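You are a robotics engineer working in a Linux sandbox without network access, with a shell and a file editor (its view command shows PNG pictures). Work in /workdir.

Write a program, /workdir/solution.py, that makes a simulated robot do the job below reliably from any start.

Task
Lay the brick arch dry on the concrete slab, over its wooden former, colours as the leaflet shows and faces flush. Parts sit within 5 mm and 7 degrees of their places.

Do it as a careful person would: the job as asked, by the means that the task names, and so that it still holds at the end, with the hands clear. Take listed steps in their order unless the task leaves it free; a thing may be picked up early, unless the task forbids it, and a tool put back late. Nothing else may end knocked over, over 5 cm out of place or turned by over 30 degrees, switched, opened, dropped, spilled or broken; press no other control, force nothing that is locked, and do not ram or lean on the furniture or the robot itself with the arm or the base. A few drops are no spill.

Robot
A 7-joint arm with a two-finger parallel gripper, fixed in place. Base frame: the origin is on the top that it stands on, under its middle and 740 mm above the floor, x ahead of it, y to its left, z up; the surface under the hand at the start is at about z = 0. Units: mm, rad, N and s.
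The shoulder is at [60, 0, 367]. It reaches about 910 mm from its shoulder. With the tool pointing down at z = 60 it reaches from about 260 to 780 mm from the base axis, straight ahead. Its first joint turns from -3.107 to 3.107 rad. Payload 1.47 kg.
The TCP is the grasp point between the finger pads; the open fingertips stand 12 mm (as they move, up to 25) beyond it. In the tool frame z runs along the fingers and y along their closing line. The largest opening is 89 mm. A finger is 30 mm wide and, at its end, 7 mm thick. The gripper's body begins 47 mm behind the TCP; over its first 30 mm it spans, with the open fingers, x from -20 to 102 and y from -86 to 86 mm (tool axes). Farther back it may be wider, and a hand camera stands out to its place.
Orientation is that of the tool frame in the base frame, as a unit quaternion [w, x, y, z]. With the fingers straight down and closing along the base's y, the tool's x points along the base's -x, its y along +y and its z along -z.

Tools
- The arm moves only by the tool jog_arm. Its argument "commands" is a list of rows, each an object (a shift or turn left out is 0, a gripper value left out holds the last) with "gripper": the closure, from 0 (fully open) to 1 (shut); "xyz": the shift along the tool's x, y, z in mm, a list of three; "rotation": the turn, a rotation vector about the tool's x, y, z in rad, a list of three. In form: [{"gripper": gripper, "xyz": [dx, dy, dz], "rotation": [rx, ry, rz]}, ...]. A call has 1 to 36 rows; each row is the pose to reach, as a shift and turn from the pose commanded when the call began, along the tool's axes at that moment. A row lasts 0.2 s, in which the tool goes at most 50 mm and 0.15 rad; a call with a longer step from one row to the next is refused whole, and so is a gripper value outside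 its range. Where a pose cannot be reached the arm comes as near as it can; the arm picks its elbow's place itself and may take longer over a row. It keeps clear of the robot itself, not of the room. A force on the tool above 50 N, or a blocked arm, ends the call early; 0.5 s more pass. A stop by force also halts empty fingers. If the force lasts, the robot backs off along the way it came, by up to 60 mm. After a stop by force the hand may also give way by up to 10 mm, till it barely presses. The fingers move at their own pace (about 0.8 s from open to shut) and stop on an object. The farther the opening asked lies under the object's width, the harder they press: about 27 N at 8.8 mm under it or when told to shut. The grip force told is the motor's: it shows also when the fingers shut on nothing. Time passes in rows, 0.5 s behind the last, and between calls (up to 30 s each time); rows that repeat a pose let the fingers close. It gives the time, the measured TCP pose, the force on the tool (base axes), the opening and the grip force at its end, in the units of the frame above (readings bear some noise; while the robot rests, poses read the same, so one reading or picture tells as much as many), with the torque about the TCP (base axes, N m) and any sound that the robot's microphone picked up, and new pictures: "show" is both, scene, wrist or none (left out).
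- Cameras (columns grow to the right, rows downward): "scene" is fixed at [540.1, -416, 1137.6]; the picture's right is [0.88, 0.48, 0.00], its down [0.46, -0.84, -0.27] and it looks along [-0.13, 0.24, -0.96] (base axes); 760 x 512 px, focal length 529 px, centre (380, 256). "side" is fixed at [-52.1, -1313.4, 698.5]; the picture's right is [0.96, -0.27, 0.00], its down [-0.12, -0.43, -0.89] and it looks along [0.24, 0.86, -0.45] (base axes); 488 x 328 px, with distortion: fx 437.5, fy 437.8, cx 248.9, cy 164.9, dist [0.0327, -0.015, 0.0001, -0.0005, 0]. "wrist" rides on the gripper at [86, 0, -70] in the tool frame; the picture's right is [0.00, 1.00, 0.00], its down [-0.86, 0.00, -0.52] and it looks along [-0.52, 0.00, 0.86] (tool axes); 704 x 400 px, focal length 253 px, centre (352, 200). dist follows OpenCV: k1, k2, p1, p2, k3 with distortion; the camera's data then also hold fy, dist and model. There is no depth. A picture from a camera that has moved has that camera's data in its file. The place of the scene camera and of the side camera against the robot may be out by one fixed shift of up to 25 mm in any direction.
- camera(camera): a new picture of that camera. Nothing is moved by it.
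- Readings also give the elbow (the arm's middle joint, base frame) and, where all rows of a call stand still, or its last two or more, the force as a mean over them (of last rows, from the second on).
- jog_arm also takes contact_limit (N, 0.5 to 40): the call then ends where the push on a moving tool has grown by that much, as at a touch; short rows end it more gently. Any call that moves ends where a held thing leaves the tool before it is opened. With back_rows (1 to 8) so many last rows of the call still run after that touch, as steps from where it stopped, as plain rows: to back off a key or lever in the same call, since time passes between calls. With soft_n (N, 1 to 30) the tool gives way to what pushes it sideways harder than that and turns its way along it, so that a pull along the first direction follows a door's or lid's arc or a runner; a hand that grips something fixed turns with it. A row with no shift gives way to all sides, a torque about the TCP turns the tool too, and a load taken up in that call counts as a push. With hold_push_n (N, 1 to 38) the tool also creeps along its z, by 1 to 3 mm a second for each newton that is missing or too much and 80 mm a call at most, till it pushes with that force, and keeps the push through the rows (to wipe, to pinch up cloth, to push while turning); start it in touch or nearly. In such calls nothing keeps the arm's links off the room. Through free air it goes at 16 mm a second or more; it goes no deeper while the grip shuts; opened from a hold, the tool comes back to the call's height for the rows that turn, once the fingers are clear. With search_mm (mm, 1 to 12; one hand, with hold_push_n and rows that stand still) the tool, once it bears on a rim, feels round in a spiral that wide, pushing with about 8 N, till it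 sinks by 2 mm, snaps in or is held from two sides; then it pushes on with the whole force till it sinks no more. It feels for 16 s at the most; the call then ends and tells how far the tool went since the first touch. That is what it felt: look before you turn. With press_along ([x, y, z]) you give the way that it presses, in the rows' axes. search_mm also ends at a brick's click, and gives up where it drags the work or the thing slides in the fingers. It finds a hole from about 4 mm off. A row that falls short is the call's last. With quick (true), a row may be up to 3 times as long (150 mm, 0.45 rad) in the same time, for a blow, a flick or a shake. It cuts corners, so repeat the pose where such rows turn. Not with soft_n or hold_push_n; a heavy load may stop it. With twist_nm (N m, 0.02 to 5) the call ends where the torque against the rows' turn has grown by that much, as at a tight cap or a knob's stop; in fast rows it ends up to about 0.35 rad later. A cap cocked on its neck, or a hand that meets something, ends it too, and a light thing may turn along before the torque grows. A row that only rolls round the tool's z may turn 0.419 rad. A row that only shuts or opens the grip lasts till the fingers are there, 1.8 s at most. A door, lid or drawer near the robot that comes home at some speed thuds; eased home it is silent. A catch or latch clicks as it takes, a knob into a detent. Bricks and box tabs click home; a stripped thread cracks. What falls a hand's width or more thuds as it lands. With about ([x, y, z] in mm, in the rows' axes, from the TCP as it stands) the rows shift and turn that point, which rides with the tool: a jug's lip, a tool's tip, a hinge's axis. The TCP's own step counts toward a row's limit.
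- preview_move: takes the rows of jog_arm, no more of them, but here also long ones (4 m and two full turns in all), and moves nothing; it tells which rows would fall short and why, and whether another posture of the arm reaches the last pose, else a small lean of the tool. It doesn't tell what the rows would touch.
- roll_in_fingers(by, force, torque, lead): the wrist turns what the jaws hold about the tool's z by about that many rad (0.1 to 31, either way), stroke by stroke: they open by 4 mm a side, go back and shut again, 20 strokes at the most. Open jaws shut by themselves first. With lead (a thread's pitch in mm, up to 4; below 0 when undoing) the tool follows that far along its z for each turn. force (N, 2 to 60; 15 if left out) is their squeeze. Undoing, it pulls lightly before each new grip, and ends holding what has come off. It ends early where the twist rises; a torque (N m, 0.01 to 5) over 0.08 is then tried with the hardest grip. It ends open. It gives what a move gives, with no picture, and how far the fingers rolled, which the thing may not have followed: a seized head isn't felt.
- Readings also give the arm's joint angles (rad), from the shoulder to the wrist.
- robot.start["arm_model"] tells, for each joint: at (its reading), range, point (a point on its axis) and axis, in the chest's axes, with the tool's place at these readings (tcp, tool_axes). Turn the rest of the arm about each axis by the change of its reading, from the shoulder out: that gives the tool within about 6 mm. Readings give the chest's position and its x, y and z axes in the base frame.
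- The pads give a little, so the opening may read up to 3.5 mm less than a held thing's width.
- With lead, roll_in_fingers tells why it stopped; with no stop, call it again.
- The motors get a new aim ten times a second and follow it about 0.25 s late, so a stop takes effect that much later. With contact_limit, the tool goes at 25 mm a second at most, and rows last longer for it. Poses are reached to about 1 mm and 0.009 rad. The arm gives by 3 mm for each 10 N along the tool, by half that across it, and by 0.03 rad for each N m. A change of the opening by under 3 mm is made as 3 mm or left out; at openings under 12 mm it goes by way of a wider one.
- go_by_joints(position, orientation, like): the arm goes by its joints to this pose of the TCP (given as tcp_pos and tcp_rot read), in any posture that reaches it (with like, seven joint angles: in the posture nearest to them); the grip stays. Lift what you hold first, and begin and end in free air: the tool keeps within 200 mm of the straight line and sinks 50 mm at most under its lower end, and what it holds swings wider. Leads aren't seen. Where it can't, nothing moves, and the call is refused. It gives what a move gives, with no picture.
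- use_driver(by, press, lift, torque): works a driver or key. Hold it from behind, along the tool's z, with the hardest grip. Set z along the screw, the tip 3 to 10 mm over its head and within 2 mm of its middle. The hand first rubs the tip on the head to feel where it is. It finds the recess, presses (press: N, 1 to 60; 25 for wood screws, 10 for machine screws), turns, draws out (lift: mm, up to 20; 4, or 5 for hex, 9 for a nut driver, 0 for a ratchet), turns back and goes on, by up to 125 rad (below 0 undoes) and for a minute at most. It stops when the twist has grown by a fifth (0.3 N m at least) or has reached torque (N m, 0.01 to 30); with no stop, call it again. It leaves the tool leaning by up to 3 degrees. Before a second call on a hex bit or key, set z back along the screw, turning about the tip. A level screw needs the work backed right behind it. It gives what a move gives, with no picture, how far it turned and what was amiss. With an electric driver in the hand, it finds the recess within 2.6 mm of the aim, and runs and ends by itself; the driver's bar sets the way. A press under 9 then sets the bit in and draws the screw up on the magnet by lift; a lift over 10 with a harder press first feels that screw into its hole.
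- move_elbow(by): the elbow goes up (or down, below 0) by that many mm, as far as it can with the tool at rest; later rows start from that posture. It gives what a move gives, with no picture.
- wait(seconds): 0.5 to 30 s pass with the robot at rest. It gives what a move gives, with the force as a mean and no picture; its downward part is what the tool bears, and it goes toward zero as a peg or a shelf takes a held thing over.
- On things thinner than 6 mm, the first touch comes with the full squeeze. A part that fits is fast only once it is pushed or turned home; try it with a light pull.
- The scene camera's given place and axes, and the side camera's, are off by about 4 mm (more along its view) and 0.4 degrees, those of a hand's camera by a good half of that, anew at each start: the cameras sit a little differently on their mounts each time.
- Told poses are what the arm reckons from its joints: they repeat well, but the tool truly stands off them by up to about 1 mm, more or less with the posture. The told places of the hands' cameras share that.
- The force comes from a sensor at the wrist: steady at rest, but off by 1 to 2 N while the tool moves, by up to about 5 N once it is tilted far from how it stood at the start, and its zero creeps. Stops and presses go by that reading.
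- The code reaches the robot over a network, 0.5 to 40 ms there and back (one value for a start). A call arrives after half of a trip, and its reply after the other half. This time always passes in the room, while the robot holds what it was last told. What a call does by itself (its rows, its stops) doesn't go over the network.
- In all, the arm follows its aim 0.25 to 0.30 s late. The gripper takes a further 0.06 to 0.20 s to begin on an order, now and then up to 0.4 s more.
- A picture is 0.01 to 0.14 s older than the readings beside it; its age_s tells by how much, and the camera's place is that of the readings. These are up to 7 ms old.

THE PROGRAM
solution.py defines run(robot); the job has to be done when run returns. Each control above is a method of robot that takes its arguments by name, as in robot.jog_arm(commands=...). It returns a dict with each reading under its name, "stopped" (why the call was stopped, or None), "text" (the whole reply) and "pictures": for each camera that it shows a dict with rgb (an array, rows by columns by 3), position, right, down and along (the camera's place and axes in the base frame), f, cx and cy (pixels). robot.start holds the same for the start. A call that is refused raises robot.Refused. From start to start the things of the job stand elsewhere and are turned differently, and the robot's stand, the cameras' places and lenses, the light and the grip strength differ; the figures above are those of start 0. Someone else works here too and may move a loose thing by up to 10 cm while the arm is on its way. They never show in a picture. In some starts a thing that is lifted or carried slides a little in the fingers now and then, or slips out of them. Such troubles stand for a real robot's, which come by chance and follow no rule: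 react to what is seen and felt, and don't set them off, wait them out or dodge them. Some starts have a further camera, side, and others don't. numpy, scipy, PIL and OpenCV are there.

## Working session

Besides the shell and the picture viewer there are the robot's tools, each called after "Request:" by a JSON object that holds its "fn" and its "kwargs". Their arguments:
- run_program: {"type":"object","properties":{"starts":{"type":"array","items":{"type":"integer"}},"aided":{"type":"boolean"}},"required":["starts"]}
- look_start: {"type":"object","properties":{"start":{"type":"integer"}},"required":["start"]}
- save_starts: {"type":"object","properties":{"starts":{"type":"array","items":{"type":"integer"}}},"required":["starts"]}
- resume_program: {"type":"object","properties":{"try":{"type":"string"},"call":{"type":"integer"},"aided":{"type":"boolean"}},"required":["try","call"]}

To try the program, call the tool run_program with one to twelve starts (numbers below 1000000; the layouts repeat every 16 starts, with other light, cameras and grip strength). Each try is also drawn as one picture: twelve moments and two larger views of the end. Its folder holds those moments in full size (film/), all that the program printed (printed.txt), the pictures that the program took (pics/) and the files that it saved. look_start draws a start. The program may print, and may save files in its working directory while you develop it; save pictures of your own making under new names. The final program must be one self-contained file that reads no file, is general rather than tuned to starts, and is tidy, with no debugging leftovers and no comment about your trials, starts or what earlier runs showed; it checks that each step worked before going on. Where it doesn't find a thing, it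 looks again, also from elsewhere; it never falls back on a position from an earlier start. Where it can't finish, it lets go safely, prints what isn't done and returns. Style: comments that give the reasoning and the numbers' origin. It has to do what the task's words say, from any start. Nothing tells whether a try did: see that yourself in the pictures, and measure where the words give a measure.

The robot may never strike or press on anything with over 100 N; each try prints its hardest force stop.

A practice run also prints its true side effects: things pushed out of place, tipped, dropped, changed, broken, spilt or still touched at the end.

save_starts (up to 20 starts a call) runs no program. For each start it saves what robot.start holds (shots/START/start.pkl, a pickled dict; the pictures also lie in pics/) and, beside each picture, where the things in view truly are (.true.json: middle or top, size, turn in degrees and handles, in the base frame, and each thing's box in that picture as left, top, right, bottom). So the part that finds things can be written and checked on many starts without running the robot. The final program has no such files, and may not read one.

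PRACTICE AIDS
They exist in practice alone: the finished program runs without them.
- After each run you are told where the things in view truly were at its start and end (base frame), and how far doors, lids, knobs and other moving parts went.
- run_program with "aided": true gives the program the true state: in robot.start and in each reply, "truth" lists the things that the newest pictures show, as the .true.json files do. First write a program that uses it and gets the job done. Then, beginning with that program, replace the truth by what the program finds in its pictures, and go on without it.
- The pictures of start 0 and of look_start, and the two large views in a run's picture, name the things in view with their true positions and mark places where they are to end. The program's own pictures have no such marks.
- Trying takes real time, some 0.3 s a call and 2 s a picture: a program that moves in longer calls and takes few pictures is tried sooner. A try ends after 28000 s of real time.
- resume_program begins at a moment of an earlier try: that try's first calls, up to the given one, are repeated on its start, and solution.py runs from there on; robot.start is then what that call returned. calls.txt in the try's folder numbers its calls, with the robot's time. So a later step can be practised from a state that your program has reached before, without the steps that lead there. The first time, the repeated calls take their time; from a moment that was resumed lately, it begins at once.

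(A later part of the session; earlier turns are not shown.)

```bash
cd /workdir && cat src/p5_plan.py
```

```text
# ---------------------------------------------------------------------------------------------
# Planning
# ---------------------------------------------------------------------------------------------

HOVER = 80.0        # from this far back the camera sees a part whole, and all round it
OFFER = 30.0        # a part is held this far off its seat while both are measured
LIFT = 50.0         # the slow first stretch of a lift, after which the grip is checked
SKEWS = np.array([-24, -16, -8, 8, 16, 24]) * DEG
SKEW_WIDENING = 40.0    # mm of opening for each rad, when the 30 mm wide pads bear with their edges
EASY = 2.9          # the cost up to which a move is made without looking for a better way


@functools.cache
def hand_points(opening):
    """Points all over the hand, in the tool frame, and the leeway that each one needs."""
    hand = hand_at(np.eye(4), opening)
    fingers, body = hand.kind.solids[:2], hand.kind.solids[2:]
    groups = [s.skin(6) for s in fingers] + [s.skin(15) for s in body]
    leeway = np.concatenate([np.full(len(g), 0 if k < 2 else 4) for k, g in enumerate(groups)])
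    return place(hand.T, np.vstack(groups)), leeway


class Obstacles:
    """The table's top and some things, for asking how near the robot would come to them."""

    def __init__(self, things, table=True):
        self.ground = 0 if table else -np.inf
        solids = [(thing, solid) for thing in things for solid in thing.kind.body]
        normals = [solid.normals @ thing.T[:3, :3].T for thing, solid in solids]
        self.planes = [(n, (solid.offsets + n @ thing.T[:3, 3])[:, None])
                       for n, (thing, solid) in zip(normals, solids)]
        self.middles = np.array([place(thing.T, solid.middle) for thing, solid in solids])
        self.radii = np.array([solid.radius for _, solid in solids])
        self.own = np.array([thing is COLUMN for thing, _ in solids])

    def gap(self, points, leeway=0, skip=False):
        """The least distance of the points, less their leeway; 40 mm stands for plenty."""
        middle = (points.max(0) + points.min(0)) / 2
        reach = (np.linalg.norm(points - middle, axis=1) + leeway).max()
        least = min((points[:, 2] - leeway).min() - self.ground, 40)
        apart_by = np.linalg.norm(self.middles - middle, axis=1) - self.radii - reach
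        for k in np.flatnonzero((apart_by < least) > skip):
            normals, offsets = self.planes[k]
            beyond = normals @ points.T - offsets
            distance = beyond.max(0)
            if len(normals) == 6 and distance.min() > 0:    # faces about square to each other
                distance = np.sqrt((beyond.clip(0) ** 2).sum(0))
            least = min(least, (distance - leeway).min())
        return least

    def hand_gap(self, tool, opening):
        points, leeway = hand_points(2 * round(opening / 2))
        return self.gap(place(tool, points), leeway)

    def links_gap(self, joints):
        """The same for the wrist and the forearm, as a chain of balls.

        The balls grow toward the elbow, which may wander a little. The arm keeps clear of its
        own column by itself.
        """
        tool, elbow, wrist = links(joints)
        flange, knuckle = place(tool, [-Z * 170, -Z * WRIST_TO_TCP])
        balls = np.vstack([np.linspace(flange, knuckle, 3), np.linspace(wrist, elbow, 7)[:5]])
        return self.gap(balls, np.array([44, 46, 52, 62, 66, 74, 82, 90]), self.own)

    def arm_gap(self, tool):
        """That gap for a pose of the tool; -1 if it is out of reach."""
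        joints = joints_for(tool)
        return -1 if joints is None else self.links_gap(joints)


class Grasp:
    """The tool's pose in a part's frame, the width there, and the share of the pads that bears.

    With a skew, the hand comes turned by that angle about the vertical, and the closing jaws
    turn the part on the table till it lies square to them, or till it jams between them.
    """

    def __init__(self, T, width, bearing, middle, skew=0.0):
        self.T, self.width, self.bearing, self.middle, self.skew = T, width, bearing, middle, skew
        self.opening = min(width + 18 + 60 * abs(skew), FULL_OPENING)

    def squared(self, part, opening=0.0):
        """The part's pose once the jaws have closed on it, or have stopped at this opening."""
        jammed = np.clip((opening - self.width) / SKEW_WIDENING, 0, abs(self.skew))
        pivot = place(part.T, self.middle)
        return pose(pivot, Z * (self.skew - np.sign(self.skew) * jammed)) @ shifted(part.T, -pivot)

    def on(self, part):
        """The tool's pose as it grips the part."""
        return self.squared(part) @ self.T


@functools.cache
def grasps_of(kind):
    """All the ways to pinch a kind of part, every 10 degrees round each closing line."""
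    pad = np.array(list(itertools.product(np.linspace(-13, 13, 5), [0], np.linspace(-35, -2, 7))))
    grasps = []
    for solid, anchor, axis in kind.holds:
        for y, angle in itertools.product((axis, -axis), np.arange(0, 360, 10) * DEG):
            z = pose(turn=axis * angle)[:3, :3] @ np.roll(axis, 1)
            rate = solid.normals @ y
            for across, depth in itertools.product((0, -7, 7, -14, 14), (3, 7, 10.5, 15, 20)):
                tips = frame(anchor + across * np.cross(y, z) + depth * z, np.cross(y, z), y, z)
                points = place(tips, pad)
                room = solid.offsets - points @ solid.normals.T
                half = (room[:, rate > 0.5] / rate[rate > 0.5]).min(1) * (room.min(1) > 0)
                bears = half > max(half.max() - 2.5, 0)     # the pads give by about that much
                width = 2 * half.max()
                if bears.mean() > 0.3 and width < FULL_OPENING - 4:
                    grasps.append(Grasp(tips @ pose(-Z * fingertip(width)), width, bears.mean(),
                                        points[bears].mean(0)))
    return grasps


def offered(seat):
    """The pose in which a part waits before its seat."""
    return shifted(seat.T, OFFER * seat.way_out)


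def way_off(part):
    """The shifts that lift a part; from under the robot's plate it is first drawn out."""
    points = place(part.T, part.kind.skin)
    for out in (distance * way for distance in range(0, 150, 10) for way in (X, Y, -Y, -X)):
        if min(STAND.distance(points + out + height * Z).min() for height in (30, 60, 90)) > 6:
            break
    return [out + 5 * Z, out + LIFT * Z] if out.any() else [LIFT * Z]


def pick_gap(part, grasp, shifts, others, everything):
    """The least room on the way to a part, round the closing fingers and on lifting it."""
    tool = grasp.on(part)
    hover = tool @ pose(-Z * HOVER)
    yield others.hand_gap(tool, grasp.width)
    yield everything.hand_gap(tool, grasp.opening) + 3 * (grasp.opening == FULL_OPENING)
    yield from (others.arm_gap(T) for T in (tool, hover, shifted(tool, shifts[-1])))
    for share in (0.25, 0.6, 1):
        yield others.hand_gap(tool @ pose(-Z * HOVER * share), grasp.opening)
        yield others.hand_gap(shifted(hover, Z * 120 * share), grasp.opening)
        for a, b in zip([0 * Z, *shifts], shifts):
            yield others.hand_gap(shifted(tool, a + (b - a) * share), grasp.width)
    if grasp.skew:
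        yield others.gap(place(shifted(grasp.squared(part), Z * 6), part.kind.skin))


def put_gap(seat, held, width, others):
    """The same for setting a part down, held in this pose of the tool frame, and leaving it."""
    tool = seat.T @ inverse(held)
    offer, hover = offered(seat) @ inverse(held), tool @ pose(-Z * HOVER)
    yield others.hand_gap(tool, width)
    yield others.hand_gap(tool, width + 14)
    yield from (others.arm_gap(T) for T in (tool, offer, hover))
    for share in (0.25, 0.6, 1):
        yield others.hand_gap(shifted(tool, OFFER * share * seat.way_out), width)
        yield others.hand_gap(tool @ pose(-Z * HOVER * share), width + 14)
        yield others.hand_gap(shifted(offer, Z * 120 * share), width)


def least(gaps, needed=2.5):
    """The least of the gaps; gives up at the first that is too narrow.

    2.5 mm cover the errors of the arm and of the camera, which are about 1 mm each.
    """
    result = np.inf
    for gap in gaps:
        result = min(result, gap)
        if result < needed:
            return -np.inf
    return result


def best_move(part, seats, things, barred=(), limit=np.inf, skews=(0,)):
    """The cheapest (cost, grasp, seat) that takes a part to one of the seats; None if none does.

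    The cost counts against a leaning hand (1 for a lean of 1 rad), little pad on the part, a long
    lever to its centre of mass, a skew, a long way and narrow gaps. barred holds tool poses that
    have just failed.
    """
    rest = [thing for thing in things if thing is not part]
    others, everything = Obstacles(rest), Obstacles([*rest, part])
    grasps = [Grasp(g.T, g.width, g.bearing, g.middle, skew) for g in grasps_of(part.kind)
              for skew in skews if not skew or abs(g.T[:3, 1] @ part.T[2, :3]) < 0.05]
    if not (seats and grasps):
        return None
    fingers = np.array([grasp.T[:3, 2] for grasp in grasps])
    levers = np.array([grasp.middle for grasp in grasps]) - part.kind.centre
    weakness = np.array([1.5 * (1 - grasp.bearing) + 4 * abs(grasp.skew) for grasp in grasps])

    def strain(T):
        lean = np.arccos(np.clip(-fingers @ T[2, :3], -1, 1))
        lever = np.linalg.norm(levers @ T[:2, :3].T, axis=1) / part.kind.radius
        return np.where(lean < 76 * DEG, lean ** 2, np.inf) + 2 * lever ** 2

    ends = [Seat(seat.kind, seat.colour, seat.T @ S, seat.way_out)
            for seat in seats for S in part.kind.symmetries]
    costs = np.array([strain(end.T) + np.linalg.norm(end.centre - part.centre) / 1500
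                      for end in ends]) + weakness + strain(part.T)
    shifts = way_off(part)

    @functools.cache
    def at_pick(grasp):
        if any(np.less(apart(grasp.on(part), tool), (25, 0.15)).all() for tool in barred):
            return -np.inf
        return least(pick_gap(part, grasp, shifts, others, everything))

    best = None
    for index in np.argsort(costs, axis=None):
        end, grasp = ends[index // len(grasps)], grasps[index % len(grasps)]
        cost = costs.flat[index]
        if cost >= limit:
            break
        if at_pick(grasp) > 0:
            at_put = least(put_gap(end, inverse(grasp.T), grasp.width, others))
            cost += sum(2.4 * max(1 - gap / 6, 0) ** 2 for gap in (at_pick(grasp), at_put))
            if cost < limit:
                best, limit = (cost, grasp, end), cost
    return best


def can_take(part, things):
    """Whether an easy grasp, with the hand leaning by 50 degrees at most, gets the part out."""
    others, everything, shifts = Obstacles(things), Obstacles([*things, part]), way_off(part)
    return any(least(pick_gap(part, grasp, shifts, others, everything), 5) > 0
               for grasp in sorted(grasps_of(part.kind), key=lambda grasp: -grasp.bearing)
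               if (part.T @ grasp.T)[2, 2] < -np.cos(50 * DEG))


def resting_places(part, things, table, stances):
    """Seats on roomy spots of the table where the arm works at ease, at eight headings each."""
    rest = [thing for thing in things if thing is not part]
    grid = table_grid(table, 25, 75) + 25 * Z
    radius = np.linalg.norm((grid - SHOULDER)[:, :2], axis=1)
    # The hand reaches over loose parts, but not over the fixed things.
    room = np.min([t.distance(grid) - 40 * (t.kind not in PART_KINDS) for t in rest], 0)
    worth = (np.minimum(room - part.kind.radius, 70) - 0.3 * (abs(radius - 470) - 90).clip(0)
             - 0.06 * np.linalg.norm(grid - part.centre, axis=1)
             - 0.3 * (130 - inside_table(table, grid)).clip(0))
    worth[(room < 45) | (radius < 270) | (radius > 680)] = -np.inf      # within the told reach
    seats = []
    for _ in range(4):
        if worth.max() > -np.inf:
            spot = grid[worth.argmax()]
            worth[np.linalg.norm(grid - spot, axis=1) < 110] = -np.inf
            bearing = np.arctan2(spot[1], spot[0] - SHOULDER[0])
            turns = np.arange(0, 180 if part.kind is STRAIGHT else 360, 45) * DEG
            seats += [Seat(part.kind, part.colour, pose(spot * [1, 1, 0], Z * (bearing + a)) @ T, Z)
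                      for a in turns for T in stances]
    obstacles = Obstacles(rest, table=False)
    return [seat for seat in seats if obstacles.gap(place(seat.T, seat.kind.skin)) > 12
            and inside_table(table, place(seat.T, seat.kind.corners)).min() > 20]


def any_move(part, seats, things, barred):
    return (best_move(part, seats, things, barred)
            or best_move(part, seats, things, barred, skews=SKEWS))


def on_its_side(part):
    """Whether a brick lies on one of the faces that show in the arch, by which it is laid."""
    return part.kind is not FORMER and abs(part.T[2, 1]) > 0.5


def likeness(T, seat):
    """The cosine of the tilt that brings a part from this pose to that in its seat."""
    return max((T @ S)[2, :3] @ seat.T[2, :3] for S in seat.kind.symmetries)


def move_to_regrip(part, seat, things, table, barred):
    """A move to a spot from which the part can go on to its seat; its cost is that of both."""
    rest = [thing for thing in things if thing is not part]
    best = None
    for stance in part.kind.stances:
        if on_its_side(part.at(stance)) or likeness(stance, seat) < -0.1:
            continue
        places = resting_places(part, things, table, [stance])
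        for _ in range(5):
            move = any_move(part, places, things, barred)
            if not move or best and move[0] > best[0]:
                break
            onward = best_move(part.at(move[2].T), [seat], rest, limit=EASY + 1)
            if onward and not (best and best[0] < move[0] + onward[0]):
                best = (move[0] + onward[0], *move[1:])
            if onward and onward[0] < EASY / 2:
                break
            places = [place for place in places if place.error_to(move[2].T)[1] > 0.4]
    return best


def move_to_turn(part, seat, things, table, barred):
    """For a part that is too far round for one fresh grip: to a stance nearer to its seat's.

    A brick on its side may also be set on an edge, 25 degrees short, to tip the rest of the way.
    """
    kind = part.kind
    trials = [[T] for T in sorted(kind.stances, key=lambda T: -likeness(T, seat))
              if likeness(T, seat) > likeness(part.T, seat) + 0.1 and not on_its_side(part.at(T))]
    if on_its_side(part):
        trials.append([kind.resting_on(-(pose(turn=np.cross(T[:3, 1], Z) * tip) @ T)[2, :3])
                       for T in kind.stances[:2] if not on_its_side(part.at(T))
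                       for tip in (-25 * DEG, 25 * DEG)])
    moves = (best_move(part, resting_places(part, things, table, stances), things, barred)
             for stances in trials)
    return next(filter(None, moves), None)


def raised(tool, height):
    """A pose at that height at least, drawn in or out till the arm reaches it; and its joints.

    go_by_joints takes no posture with the elbow near the mast.
    """
    offset = (tool[:3, 3] - SHOULDER) * [1, 1, 0]
    toward_easy = unit(offset) * np.sign(450 - np.linalg.norm(offset))
    for pull in range(0, 300, 30):
        trial = shifted(tool, pull * toward_easy + max(height - tool[2, 3], 0) * Z)
        joints = joints_for(trial)
        if joints is not None and COLUMN.distance(links(joints)[1]) > 115:
            return trial, joints
    return tool, None


def inward(centre, table):
    """The shift that brings a load to where it could be taken up again, should it fall.

    A wedge that falls may tumble for 160 mm, so the table's edge is kept that far off. With the
    hand leaning, the arm reaches a brick from 160 to 820 mm out; 100 mm of that are kept in hand.
    """
    out = (centre - SHOULDER) * [1, 1, 0]
    shift = unit(out) * np.clip(np.linalg.norm(out), 260, 720) - out
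    for corner, outward in zip(table, unit(table - np.roll(table, 1, 0))):
        shift = shift - outward * max((centre + shift - corner) @ outward + 160, 0)
    return shift


def carrying_line(first, last, load, table):
    """Poses of the tool, at the table's level, that lead a load straight between two postures.

    One long swing would bulge toward the table's edge, and would fling a load that slips out.
    Hops of 80 mm and 0.7 rad stay within 10 mm of the line and under some 0.2 m/s.
    """
    a, b = (place(links(angles)[0], load.centre) for angles in (first, last))
    hops = int(max(np.linalg.norm((b - a)[:2]) / 80, abs(last - first)[:6].max() / 0.7)) + 1
    for share in np.arange(1, hops) / hops:
        tool, centre = links(first + share * (last - first))[0], a + share * (b - a)
        tool = shifted(tool, centre + inward(centre, table) - place(tool, load.centre))
        yield shifted(tool, -Z * tool[2, 3])


def route(start, joints, goal, opening, load, things, table):
    """A pose to rise to from the start, and postures to swing through to near the goal; or None.

    joints are the angles at the start, if they are known; they hold where no rise is needed.

    The way keeps 20 mm from all known things and passes above any brick, known or not, that rests
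    on the table. Each stop on it begins at its lowest and is raised till the swings are clear.
    """
    obstacles = Obstacles(things)
    carried = np.zeros((0, 3)) if load is None else place(load.T, load.kind.skin)
    points, leeway = hand_points(2 * round(opening / 2))
    points, leeway = np.vstack([points, carried]), np.r_[leeway, np.zeros(len(carried))]

    def is_clear(angles, slack=0):
        outline = place(links(angles)[0], points)
        return (outline[:, 2].min() > KEY_LENGTH + 10 - slack
                and obstacles.gap(outline, leeway) > 20 - slack
                and obstacles.links_gap(angles) > -2 * slack)

    def is_open(foot, up):
        """Whether a straight line keeps 7 mm from all things, or about as much as its foot does."""
        needed = np.clip(obstacles.gap(place(foot, points), leeway) - 1, 1, 7)
        return all(obstacles.gap(place(T, points), leeway) > needed
                   for T in straight(foot, up, 6) if apart(foot, T)[0] > 15)

    def stops_above(foot, asides):
        """Ever higher clear poses, with their joints; an end must be reached in a straight line."""
        is_end = foot is start or foot is goal
        for height in np.arange(max(foot[2, 3], 100), max(foot[2, 3] + 1, 500), 25):
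            for aside in asides:
                up, angles = raised(shifted(foot, aside), height)
                if foot is start and joints is not None and apart(up, start)[0] < 5:
                    if is_clear(joints, slack=5):   # the arm never stands quite as was planned
                        yield start, joints
                        break
                elif angles is not None and is_clear(angles) and (not is_end or is_open(foot, up)):
                    yield up, angles
                    break

    def lowest_way(asides):
        safer = [inward(place(start, load.centre), table)] if load else []
        ladders = [stops_above(start, safer + asides), stops_above(goal, asides)]
        stops = [next(ladder, None) for ladder in ladders]
        if load and all(stops):
            for foot in carrying_line(stops[0][1], stops[1][1], load, table):
                ladders.insert(-1, stops_above(foot, asides))
                stops.insert(-1, next(ladders[-2], None))
        k = 0
        while all(stops) and k < len(stops) - 1:
            slack = 5 * (stops[k][0] is start)
            if all(is_clear(angles, slack) for angles in joint_steps(stops[k][1], stops[k + 1][1])):
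                k += 1
            else:
                lower = min(k, k + 1, key=lambda i: stops[i][0][2, 3])
                stops[lower], k = next(ladders[lower], None), max(lower - 1, 0)
        return (stops[0][0], [angles for _, angles in stops[1:]]) if all(stops) else None

    # The stops lie to one side only where they have to.
    ring = sorted((pose(turn=Z * angle)[:3, 0] for angle in np.arange(0, 360, 60) * DEG),
                  key=lambda way: way @ (goal - start)[:3, 3])
    asides = [0 * Z] + [far * way for far in (50, 110) for way in ring]
    return lowest_way(asides[:1]) or lowest_way(asides)
```

```bash
cd /workdir && ls runs/031_start1308 | head -30; cat runs/031_start1308/printed.txt | tail -20; cat dev/t38.py
```

```text
calls.txt
film
film.png
last.pkl
log.txt
pics
printed.txt
solution.py
state134.pkl
state167.pkl
state269.pkl
state287.pkl
state319.pkl
state354.pkl
state389.pkl
state422.pkl
state72.pkl
world.pkl
The red straight brick has slipped out of the fingers.
A grasp has come to nothing.
The red straight brick is no longer where it was on the table.
The beige straight brick has slipped out of the fingers.
Stopped: a red straight brick is nowhere to be seen.
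Not laid: red straight brick, beige wedge brick, beige wedge brick, red wedge brick, red wedge brick, beige wedge brick, beige wedge brick, red wedge brick, red wedge brick, grey keystone
# every drop of a run: where (slab frame, distance to the edge), injected or not, and whether the part was found again
import re,glob,sys,pickle,numpy as np
runs=sys.argv[1:]; sys.argv=['x','solnew']; sys.path.insert(0,'/workdir/dev'); from t32 import *
vec=lambda s:np.array([float(x) for x in s.replace(',',' ').split()])
for r in sorted(sum((glob.glob('runs/'+g+'*') for g in runs),[])):
    L=open(r+'/log.txt').read().splitlines(); site=world(r[5:]); s=np.sign(site.slab.T[:3,1]@site.slab.centre)
    for i,l in enumerate(L):
        if 'DROPPED' not in l: continue
        p=vec(re.search(r'\[(.*?)\]',l).group(1)); x,y,_=place(inverse(site.slab.T),p)
        k,name=re.search(r'MOVE (\d+) (.*?) \[',next(x for x in L[i::-1] if x.startswith('MOVE'))).groups()
        inj=any('INJECT' in x for x in L[i-4:i])
        nd=next((j for j in range(i+1,len(L)) if L[j].startswith('MOVE')),len(L))
        f=[x for x in L[i:nd] if x.startswith('found')]
        lost=bool(f) and not f[-1].strip().endswith('missing')
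        print(r.split('start')[1],'inj' if inj else 'nat',k.rjust(2),name[:12].ljust(12),f'x {x:.0f} y {y*s:.0f} z {p[2]:.0f} edge {inside_table(site.table,p[None])[0]:.0f}','LOST' if lost else '')
```

```bash
cd /workdir && cat src/p4*.py | head -330; ls src; wc -l src/*
```

```text
# ---------------------------------------------------------------------------------------------
# Moving
# ---------------------------------------------------------------------------------------------

def straight(A, B, step=30.0):
    """Rows from A to B along a straight line, starting and ending slowly.

    A cosine's fastest part is pi / 2 times its mean. It stays below step mm and 0.135 rad a row,
    inside the 50 mm and 0.15 rad that jog_arm allows.
    """
    distance, angle = apart(A, B)
    rows = int(np.ceil(np.pi / 2 * max(distance / step, angle / 0.135, 0.5)))
    turn, shift = turn_of(inverse(A) @ B), B[:3, 3] - A[:3, 3]
    return [shifted(A @ pose(turn=turn * share), shift * share)
            for share in (1 - np.cos(np.pi * np.arange(1, rows + 1) / rows)) / 2]


def joint_steps(first, last):
    """Even steps between two postures; the weights keep each under 40 mm and 0.125 rad."""
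    return np.linspace(first, last, int(abs(last - first) @ [25, 25, 25, 20, 9, 10, 8]) + 2)


def thinned(items, count):
    """At most that many of the items, evenly picked, the first and the last among them."""
    return [items[round(k)] for k in np.linspace(0, len(items) - 1, min(len(items), count))]


class Arm:
    """The robot's controls, in poses of the base frame."""

    def __init__(self, robot):
        self.robot = robot
        self.set_opening(FULL_OPENING)
        self.read(robot.start)
        self.aim = self.tool

    def read(self, reply):
        w, x, y, z = reply["tcp_rot"]
        self.tool = pose(reply["tcp_pos"], Rotation.from_quat([x, y, z, w]).as_rotvec())
        self.force = np.array(reply["force"], float)
        self.opening = reply["grip_width"]
        self.joints = np.array(reply["joint angles"], float)
        self.stopped = reply["stopped"]
        self.elbow = np.array(reply["elbow"], float)  #DEV
        self.time = reply["t"]  #DEV

    def rows(self, poses):
        steps = [inverse(self.aim) @ T for T in poses]
        return [{"gripper": self.closure, "xyz": T[:3, 3].tolist(), "rotation": turn_of(T).tolist()}
                for T in steps]

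    def follow(self, poses, **options):
        """Run through the poses; False if the arm was stopped or fell short."""
        for first in range(0, len(poses), 36):
            batch = poses[first:first + 36]
            self.read(self.robot.jog_arm(commands=self.rows(batch), **options))
            log('    jog', self.time, len(batch), self.tool[:3, 3], 'err', self.tool[:3, 3] - batch[-1][:3, 3], apart(self.tool, batch[-1])[1] * 1000, 'F', self.force, 'w', self.opening, 'elb', None if joints_for(self.tool) is None else round(np.linalg.norm(links(joints_for(self.tool))[1] - self.elbow)), self.stopped or '')  #DEV
            if not self.arrived(batch[-1]):
                return False
        return True

    def arrived(self, goal):
        """Whether a move ended at its goal; also notes the pose that the next one starts from.

        That pose is not told and shifts at each stop, so half of what the arm ends off its goal
        is put down to that. At some 8 times the told accuracy it has truly fallen short.
        """
        distance, angle = apart(self.tool, goal)
        there = not self.stopped and distance < 8 and angle < 0.06
        off = inverse(goal) @ self.tool
        self.aim = goal @ pose(off[:3, 3] / 2, turn_of(off) / 2) if there else self.tool
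        return there

    def swing(self, joints):
        """Turn the joints evenly to these angles; False if the arm did not get there.

        Long jogs would let the elbow wander. Hops of 0.9 rad at most keep the hand well within
        the 200 mm round the straight line that go_by_joints allows, so it needs no detour.
        """
        hops = int(abs(joints - self.joints)[:6].max() / 0.9) + 1
        for hop in np.linspace(self.joints, joints, hops + 1)[1:]:
            goal = links(hop)[0]
            x, y, z, w = Rotation.from_matrix(goal[:3, :3]).as_quat()
            try:
                self.read(self.robot.go_by_joints(position=goal[:3, 3].tolist(),
                                                  orientation=[w, x, y, z], like=hop.tolist()))
            except self.robot.Refused:
                log('  REFUSED', self.joints, hop)  #DEV
                # The same way for the hand, with the posture left to the arm.
                return self.follow([links(q)[0] for q in joint_steps(self.joints, joints)])
            log('    jog swing', self.time, self.tool[:3, 3], 'err', self.tool[:3, 3] - goal[:3, 3], apart(self.tool, goal)[1] * 1000, 'jerr', abs(self.joints - hop).max(), 'w', self.opening, self.stopped or '')  #DEV
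            if not self.arrived(goal):
                return False
        return True

    def can_follow(self, poses):
        """Whether the arm's own control finds all these poses in reach, one after the other."""
        reply = self.robot.preview_move(commands=self.rows(poses))
        if "short" in reply["text"]: log('  preview', self.joints, reply["text"][:400])  #DEV
        return "short" not in reply["text"]

    def line(self, goal, step=30.0, **options):
        distance, angle = apart(self.aim, goal)
        if distance < 0.5 and angle < 0.005:
            return True
        return self.follow([*straight(self.aim, goal, step), goal], **options)

    def set_opening(self, opening):
        """Ask for this opening from the next row on; the table is the gripper's own curve."""
        self.wanted = opening
        self.closure = float(np.interp(opening, [0, 36, 52.8, 70.7, 88.8], [1, 0.6, 0.4, 0.2, 0]))

    def grip(self, opening):
        self.set_opening(opening)
        return self.follow([self.aim])

    def picture(self):
        return dict(self.robot.camera(camera="wrist")["pictures"]["wrist"], opening=self.opening)
p0_head.py
p1_arm.py
p2_parts.py
p3_vision.py
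p4_motion.py
p5_plan.py
p6_site.py
p7_work.py
   117 src/p0_head.py
    67 src/p1_arm.py
   208 src/p2_parts.py
   536 src/p3_vision.py
   120 src/p4_motion.py
   411 src/p5_plan.py
   439 src/p6_site.py
   405 src/p7_work.py
  2303 total
```

View /workdir/runs/031_start1308/film.png

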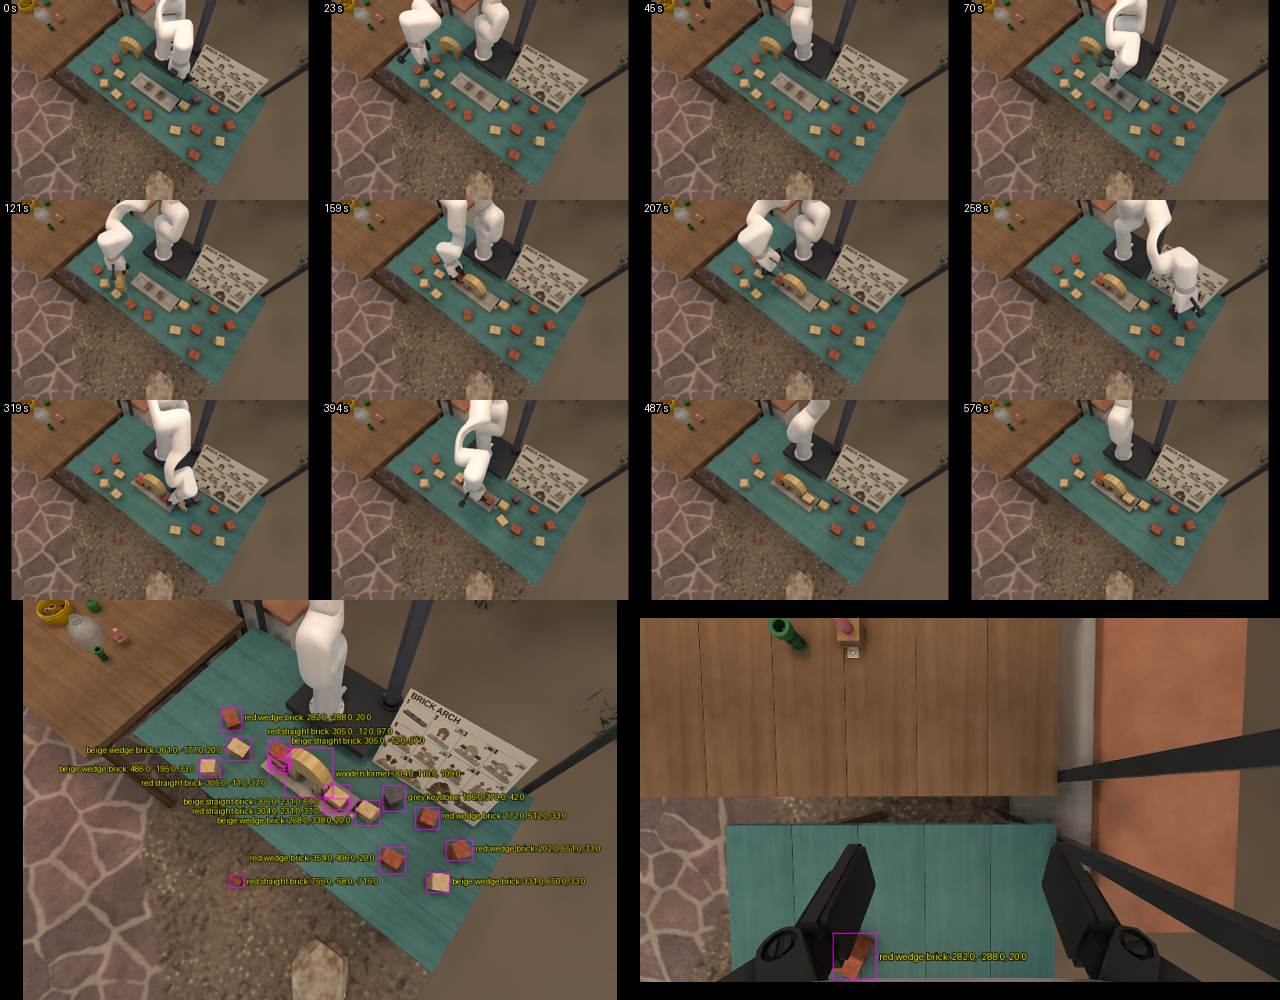

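```bash
cd /workdir && for s in 1302 1305 1308 1310; do echo == $s; grep -n -E "INJECT|DROPPED|^found|^MOVE|MISHAP" runs/031_start$s/log.txt | cut -c1-170; done
```

```text
== 1302
44:found 16 missing
45:MOVE 0 wooden former [ 151.62 -215.26  103.47] -> [306.14 110.47 125.31] cost 0.24 w 44.0 lean 0 0 real 8286.9
79:MOVE 1 red straight brick [417.43 173.99  15.16] -> [306.19 230.87  37.46] cost 1.05 w 50.0 lean 20 20 real 8340.66
108:MOVE 2 red straight brick [451.31  84.87  15.22] -> [306.19  -9.73  37.17] cost 1.08 w 50.0 lean 20 20 real 8373.39
121:  INJECT swing [366.34 -23.22 207.57]
124:  DROPPED [366.44 -23.07 207.57]
139:found 16 missing
141:MOVE 2 red straight brick [347.03 -37.74  47.33] -> [ 206. -364.   25.] cost 0.24 w 68.0 lean 0 0 real 8402.96
178:MOVE 2 red straight brick [ 425.81 -168.53   15.23] -> [306.19  -9.73  37.17] cost 1.1 w 50.0 lean 20 20 real 8439.24
207:MOVE 3 beige straight brick [488.45 276.47  15.26] -> [306.18 230.83  67.46] cost 0.8 w 50.0 lean 10 10 real 8468.32
219:  INJECT swing [351.64 258.15 133.7 ]
223:  DROPPED [306.41 239.7  196.28]
236:found 16 missing
238:MOVE 3 beige straight brick [449.68 250.14  15.22] -> [306.18 230.83  67.46] cost 0.78 w 50.0 lean 10 10 real 8494.88
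251:  INJECT swing [306.16 239.67 196.72]
254:  DROPPED [306.38 239.79 196.81]
268:found 16 missing
270:MOVE 3 beige straight brick [532.75 257.48  16.97] -> [306.18 230.83  67.46] cost 0.82 w 50.0 lean 11 10 real 8521.0
300:MOVE 4 beige straight brick [422.51  -9.59  15.13] -> [306.17  -9.77  67.17] cost 0.76 w 50.0 lean 10 10 real 8547.63
313:  INJECT swing [336.29 -20.81 170.95]
316:  DROPPED [336.07 -20.84 170.55]
331:found 15 missing beige straight brick
342:found 15 missing beige straight brick
371:found 15 missing beige straight brick
372:MOVE 3 red straight brick [292.93 -11.24  37.29] -> [ 431. -189.   15.] cost 1.14 w 50.0 lean 20 20 real 8625.64
386:  INJECT swing [ 431.41 -188.79  131.52]
389:  DROPPED [ 431.51 -188.89  131.62]
403:found 15 missing beige straight brick
405:MOVE 3 red straight brick [ 437.93 -198.09   14.99] -> [306.19  -9.73  37.17] cost 1.13 w 50.0 lean 20 20 real 8656.05
446:found 15 missing beige straight brick
474:found 15 missing beige straight brick
480:found 15 missing beige straight brick
507:found 15 missing beige straight brick
== 1305
43:found 16 missing
44:MOVE 0 wooden former [ 109.35 -314.25  103.32] -> [304.69 109.79 124.37] cost 0.31 w 44.0 lean 0 0 real 8282.74
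77:MOVE 1 red straight brick [441.08 183.13  15.06] -> [304.68 230.18  36.5 ] cost 1.07 w 50.0 lean 20 20 real 8332.04
106:MOVE 2 red straight brick [436.62  65.62  15.11] -> [304.56 -10.42  36.24] cost 1.07 w 50.0 lean 20 20 real 8364.54
117:  DROPPED [436.88  65.56  64.84]
131:found 16 missing
133:MOVE 2 red straight brick [437.02  64.12  14.99] -> [304.56 -10.42  36.24] cost 1.08 w 50.0 lean 20 20 real 8392.83
161:MOVE 3 beige straight brick [381.89 434.59  15.05] -> [304.7  230.15  66.5 ] cost 0.83 w 50.0 lean 10 10 real 8420.21
174:  INJECT swing [355.85 369.15 110.06]
179:  DROPPED [305.31 238.6  195.76]
192:found 16 missing
194:MOVE 3 beige straight brick [441.68 -32.73  15.09] -> [304.7  230.15  66.5 ] cost 0.88 w 50.0 lean 10 10 real 8445.06
205:  DROPPED [441.82 -33.5   64.73]
219:found 16 missing
221:MOVE 3 beige straight brick [444.89 -34.33  15.01] -> [304.7  230.15  66.5 ] cost 0.88 w 50.0 lean 10 10 real 8468.2
234:  INJECT swing [347.91 103.41 234.66]
239:  DROPPED [304.33 239.58 219.98]
253:found 15 missing beige straight brick
263:found 15 missing beige straight brick
293:found 15 missing beige straight brick
294:MOVE 3 beige straight brick [358.02 371.19  15.02] -> [356. 436.  15.] cost 1.72 w 68.0 lean 0 0 real 8543.32
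316:MOVE 3 beige straight brick [355.98 436.17  15.03] -> [304.7  230.15  66.5 ] cost 0.92 w 50.0 lean 10 10 real 8568.0
353:found 15 missing beige straight brick
383:found 15 missing beige straight brick
389:found 15 missing beige straight brick
416:found 15 missing beige straight brick
== 1308
43:found 16 missing
44:MOVE 0 wooden former [ 162.3  -233.14  103.5 ] -> [304.54 110.34 125.07] cost 0.25 w 44.0 lean 0 0 real 8272.85
77:MOVE 1 red straight brick [485.39  44.58  15.21] -> [304.85  -9.85  36.93] cost 1.09 w 50.0 lean 20 20 real 8320.79
105:MOVE 2 red straight brick [469.11 186.6   15.08] -> [304.31 230.75  37.21] cost 1.08 w 50.0 lean 20 20 real 8350.76
117:  INJECT swing [347.73 212.27 232.5 ]
121:  DROPPED [304.79 239.91 208.7 ]
134:found 15 missing red straight brick
145:found 15 missing red straight brick
175:found 15 missing red straight brick
176:MOVE 2 red straight brick [490.67 573.74  15.33] -> [304.31 230.75  37.21] cost 1.23 w 50.0 lean 20 20 real 8426.83
185:  MISHAP stopped in row 3: the force on the tool changed by as much as was asked; the commanded pose now lies on the row's line, as far along as the tool got
188:found 15 missing red straight brick
189:MOVE 2 red straight brick [433.21 592.2   15.06] -> [304.31 230.75  37.21] cost 1.23 w 50.0 lean 20 20 real 8439.4
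219:MOVE 3 beige straight brick [487.5  -87.32  15.11] -> [304.83  -9.89  66.93] cost 0.83 w 50.0 lean 10 10 real 8467.57
249:MOVE 4 beige straight brick [438.43 393.04  15.17] -> [304.29 230.71  67.21] cost 0.9 w 50.0 lean 10 10 real 8494.45
263:  INJECT swing [333.09 289.01 110.02]
267:  DROPPED [304.22 239.44 196.1 ]
280:found 15 missing red straight brick
282:MOVE 4 beige straight brick [357.3  391.19  15.06] -> [304.29 230.71  67.21] cost 0.87 w 50.0 lean 10 10 real 8519.87
311:MOVE 5 red straight brick [ 432.51 -336.38   15.28] -> [304.82  -9.92  96.93] cost 0.88 w 50.0 lean 0 0 real 8545.57
356:found 15 missing red straight brick
384:found 15 missing red straight brick
391:found 15 missing red straight brick
418:found 15 missing red straight brick
== 1310
40:found 16 missing
41:MOVE 0 wooden former [411.46 -91.06 103.44] -> [304.71 210.14 125.22] cost 0.21 w 44.0 lean 0 0 real 8275.14
70:MOVE 1 red straight brick [473.58 371.61  15.05] -> [304.5  330.49  37.29] cost 1.09 w 50.0 lean 20 20 real 8325.53
98:MOVE 2 red straight brick [ 463.09 -287.1    15.  ] -> [304.8   89.89  37.15] cost 1.25 w 50.0 lean 20 20 real 8355.74
131:MOVE 3 beige straight brick [489.51 139.79  15.06] -> [304.52 330.47  67.29] cost 0.88 w 50.0 lean 10 10 real 8391.6
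144:  INJECT swing [350.33 288.95 234.29]
148:  DROPPED [304.8  339.01 196.28]
165:found 15 missing beige straight brick
174:found 15 missing beige straight brick
200:found 15 missing beige straight brick
201:MOVE 3 beige straight brick [400.94  96.05  15.04] -> [ 375. -137.   15.] cost 1.81 w 68.0 lean 0 0 real 8467.26
224:MOVE 3 beige straight brick [ 375.07 -136.67   15.05] -> [304.52 330.47  67.29] cost 1.02 w 50.0 lean 10 10 real 8492.07
235:  DROPPED [ 374.63 -136.51   61.43]
246:found 15 missing beige straight brick
274:found 15 missing beige straight brick
275:MOVE 3 beige straight brick [ 374.07 -138.04   14.95] -> [304.52 330.47  67.29] cost 1.02 w 50.0 lean 10 10 real 8543.17
315:found 15 missing beige straight brick
342:found 15 missing beige straight brick
350:found 15 missing beige straight brick
377:found 15 missing beige straight brick
```

```bash
cd /workdir; cat dev/t32.py; echo ------; cat dev/t37.py; echo -----; cat dev/t35.py; cat build.sh; cat dev/ed.py
```

```text
# top views of the 16 layouts with the planned carries (offline); usage: t32.py module first last
import sys,importlib,pickle,numpy as np,cv2,time
sys.path.insert(0,'/workdir/dev'); S=importlib.import_module(sys.argv[1]); S.log=lambda *a:None
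globals().update({k:v for k,v in vars(S).items() if not k.startswith('__')})
RUNS={0: '025_start912', 1: '025_start913', 2: '025_start914', 3: '025_start915', 4: '021_start708', 5: '021_start709', 10: '021_start714', 11: '019_start619', 12: '025_start908', 13: '021_start717', 14: '019_start622', 15: '021_start719', 6: '019_start614', 7: '021_start711', 8: '025_start904', 9: '015_start217'}
KINDS=[STRAIGHT,WEDGE,KEYSTONE,FORMER,SLAB,LEAFLET]
COSTS=[]
def world(run):
    table,w=pickle.load(open('/workdir/runs/'+run+'/world.pkl','rb'))
    things=[Thing(KINDS[k],c,T) for k,c,T in w]
    site=Site(None); site.table=table; site.wall=wall_behind(table)
    site.slab=[t for t in things if t.kind is SLAB][0]; site.seats=arch_seats(site.slab.T)
    site.fixtures+=[t for t in things if t.kind in KINDS[4:]]; site.parts=[t for t in things if t.kind in KINDS[:4]]
    return site
def moves(k):
    "the planned moves of a layout, cached: (things, part, grasp, end) as plain arrays"
    f=f'/workdir/v/moves{k}.pkl'
    try: return pickle.load(open(f,'rb'))
    except FileNotFoundError: pass
    site=world(RUNS[k]); m=Mason(None,site); out=[]
    for _ in range(40):
        laid=m.laid()
        if all(laid): break
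        part,(c,g,end)=m.choose(site.seats[laid.index(None)],laid)
        rest=[t for t in site.obstacles if t is not part]
        start=shifted(g.on(part),way_off(part)[-1]); goal=offered(end)@g.T
        if not route(start,None,goal,g.width,part.at(inverse(g.T)),rest,site.table): m.barred.append(g.on(part)); continue
        COSTS.append(round(float(c),1)); out.append(([(KINDS.index(t.kind),t.colour,t.T) for t in rest if t.kind in KINDS],KINDS.index(part.kind),inverse(g.T),g.width,start,goal))
        m.barred.clear(); part.T=end.T if site.on_slab(end) else part.at(end.T).settled().T
    pickle.dump((site.table,out),open(f,'wb')); return site.table,out
if __name__=='__main__':
    for k in range(int(sys.argv[2]),int(sys.argv[3])): t=time.time(); print(k,len(moves(k)[1]),round(time.time()-t),*COSTS,flush=True); COSTS.clear()
------
import sys; sys.path.insert(0,'/workdir/dev'); from t32 import *
tot={}
for k in range(16):
    table,ms=pickle.load(open(f'v/{sys.argv[2]}/moves{k}.pkl','rb'))
    for ts,kind,held,width,start,goal in ms:
        things=[wall_behind(table),STAND,COLUMN]+[Thing(KINDS[a],c,T) for a,c,T in ts]
        slab=next(t for t in things if t.kind is SLAB); load=Thing(KINDS[kind],RED,held)
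        way=route(start,None,goal,width,load,things,table)
        qs=[joints_for(way[0]),*way[1]]; P=[place(start,load.centre)]
        for a,b in zip(qs,qs[1:]): P+=[place(links(q)[0],load.centre) for q in np.linspace(a,b,30)]
        P=np.array(P+[place(goal,load.centre)]); s=np.r_[0,np.cumsum(np.linalg.norm(np.diff(P,axis=0),axis=1))]; u=np.arange(0,s[-1],5); P=np.c_[[np.interp(u,s,P[:,i]) for i in range(3)]].T
        L=place(inverse(slab.T),P); edge=inside_table(table,P); over=(abs(L[:,0])<175)&(abs(L[:,1])<=40)
        name='SWKF'[kind]+('up' if abs((start@held)[2,2])>.8 and kind==1 else '')
        tot.setdefault(name,[]).append(5*np.array([len(u),((edge<130)&(P[:,2]>120)).sum(),((edge>=130)&(edge<170)&(P[:,2]>120)).sum(),over.sum(),(P[:,2]>200).sum()]))
for k,v in tot.items(): print(k.ljust(4),len(v),'path, edge<130, 130..170, over arch, above 200:',np.mean(v,0).round())
-----
# odd states from the stress runs: does the new route exist wherever the old one did?
import sys,glob,re; sys.path.insert(0,'/workdir/dev'); from t32 import *
import soldev as O
OK=[O.STRAIGHT,O.WEDGE,O.KEYSTONE,O.FORMER,O.SLAB,O.LEAFLET]
def old(t): return O.Thing(OK[KINDS.index(t.kind)],t.colour,t.T) if t.kind in KINDS else t if t.kind.name not in('stand','column') else (O.STAND if t is STAND else O.COLUMN)
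files=sorted(glob.glob('runs/01[68]*/state*.pkl')+glob.glob('runs/025*/state*.pkl')+glob.glob('runs/013_start12/state*.pkl'))[int(sys.argv[2])::int(sys.argv[3])]
n=0; T0=time.time(); worst=0
for f in files:
    if time.time()-T0>520: break
    table,w=pickle.load(open(f,'rb')); things=[Thing(KINDS[k],c,T) for k,c,T in w]
    site=Site(None); site.table=table; site.wall=wall_behind(table)
    site.slab=[t for t in things if t.kind is SLAB][0]; site.seats=arch_seats(site.slab.T)
    site.fixtures+=[t for t in things if t.kind in KINDS[4:]]; site.parts=[t for t in things if t.kind in KINDS[:4]]
    m=Mason(None,site); laid=m.laid()
    try: part,(c,g,end)=m.choose(site.seats[laid.index(None)],laid)
    except Trouble: continue
    rest=[t for t in site.obstacles if t is not part]; start=shifted(g.on(part),way_off(part)[-1]); goal=offered(end)@g.T; load=part.at(inverse(g.T))
    t=time.time(); new=route(start,None,goal,g.width,load,rest,table); worst=max(worst,time.time()-t); n+=1
    spin=0
    if new: qs=np.array([joints_for(new[0]),*new[1]]); spin=abs(np.diff(qs,axis=0)).sum(0)-abs(qs[-1]-qs[0])
    if not new or spin.max()>2:
        was=O.route(start,None,goal,g.width,old(load),[old(t) for t in rest],table)
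        print(f[5:],str(part),part.centre.round(),end.centre.round(),'new',bool(new),np.round(spin,1),'old',bool(was),flush=True)
print(n,'of',len(files),'worst time',round(worst,1))
#!/bin/bash
# build.sh [final] [extra files]: concatenates the parts into solution.py
cd /workdir
if [ "$1" = final ]; then cat src/p*.py | grep -v '#DEV' > solution.py
else cat src/p0_head.py dev/devhead.py $(ls src/p*.py | tail -n +2) "$@" > solution.py; fi
python3 -m py_compile solution.py && wc -l solution.py

def sub(path, pairs):
    path='/workdir/src/'+path
    s=open(path).read()
    for a,b in pairs:
        assert s.count(a)==1,(path,a,s.count(a))
        s=s.replace(a,b)
    open(path,'w').write(s)
def between(path,a,b,new):
    path='/workdir/src/'+path
    s=open(path).read(); i=s.index(a); j=s.index(b,i) if b else len(s)
    open(path,'w').write(s[:i]+new+s[j:])
```

```bash
cd /workdir && ls v | grep -v png | head -40; ls v/*/moves0.pkl; cat dev/t33.py
```

```text
a0.txt
a1.txt
cal0.pkl
cal13.pkl
cal4.pkl
cal8.pkl
final_022.py
final_023.py
final_024.py
final_026.py
fz_drop.txt
fz_move.txt
h
held_a.pkl
held_b.pkl
heldres_a.pkl
heldres_b.pkl
hue.pkl
m0.txt
mold
moves0.pkl
moves1.pkl
moves10.pkl
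moves11.pkl
moves12.pkl
moves13.pkl
moves14.pkl
moves15.pkl
moves2.pkl
moves3.pkl
moves4.pkl
moves5.pkl
moves6.pkl
moves7.pkl
moves8.pkl
moves9.pkl
o1.txt
o2.txt
pt1.txt
pt2.txt
v/mold/moves0.pkl
# planned carries drawn from above, with a hazard tally; usage: t33.py module
import sys; sys.path.insert(0,'/workdir/dev'); from t32 import *
tiles=[]; tot=np.zeros(6); fails=0; T0=time.time(); hops=0; n=0
for k in range(16):
    table,ms=moves(k); sc=.3; im=np.full((330,400,3),255,np.uint8); px=lambda p:(int(200-p[1]*sc*.85),int(275-p[0]*sc*.85))
    tally=np.zeros(6)
    for j,(ts,kind,held,width,start,goal) in enumerate(ms):
        things=[wall_behind(table),STAND,COLUMN]+[Thing(KINDS[a],c,T) for a,c,T in ts]
        slab=next(t for t in things if t.kind is SLAB); load=Thing(KINDS[kind],RED,held)
        if j==0:
            g=np.array([(x,y,0) for x in range(-200,1080,6) for y in range(-780,780,6)],float)
            for p in g[inside_table(table,g)>0]: cv2.circle(im,px(p),1,(235,235,200),-1)
            for t in things[1:]:
                for s in t.kind.solids: cv2.polylines(im,[cv2.convexHull(np.array([px(p) for p in place(t.T,s.corners)]))],True,(90,90,90))
        way=route(start,None,goal,width,load,things,table)
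        if not way: fails+=1; continue
        qs=[joints_for(way[0]),*way[1]]; hops+=len(way[1]); n+=1
        P=[place(start,load.centre)]
        for a,b in zip(qs,qs[1:]): P+=[place(links(q)[0],load.centre) for q in np.linspace(a,b,30)]
        P=np.array(P+[place(goal,load.centre)]); 
        s=np.r_[0,np.cumsum(np.linalg.norm(np.diff(P,axis=0),axis=1))]; u=np.arange(0,s[-1],5); P=np.c_[[np.interp(u,s,P[:,i]) for i in range(3)]].T
        L=place(inverse(slab.T),P); L[:,1]*=np.sign(slab.T[:3,1]@slab.centre)
        edge=inside_table(table,P)
        front=(abs(L[:,0])<210)&(L[:,1]>40); over=(abs(L[:,0])<175)&(abs(L[:,1])<=40); behind=(abs(L[:,0])<210)&(L[:,1]<-40)&(L[:,1]>-90)
        high=(edge<170)&(P[:,2]>170); plate=STAND.distance(P*[1,1,0]+85*Z)<40
        w=np.ones(len(u))*5
        tally+=[w.sum(),w[front].sum(),w[over].sum(),w[behind].sum(),w[high].sum(),w[plate].sum()]
        for a,b,f in zip(P,P[1:],front): cv2.line(im,px(a),px(b),(int(255-a[2]*.8) if a[2]<318 else 0,60,int(min(255,max(0,(a[2]-100)*1.3)))),1,cv2.LINE_AA)
    cv2.putText(im,f'{k} '+' '.join(f'{100*x/tally[0]:.0f}' for x in tally[1:]),(4,14),0,.5,(0,0,0)); tiles.append(im); tot+=tally
print('front over behind high+edge plate, mm per carry',(tot[1:]/n).round(),'path',round(tot[0]/n),'fails',fails,'hops',round(hops/n,1),'s',round(time.time()-T0))
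cv2.imwrite('/workdir/v/a.png',np.vstack([np.hstack(tiles[i:i+4]) for i in range(0,16,4)]))
```

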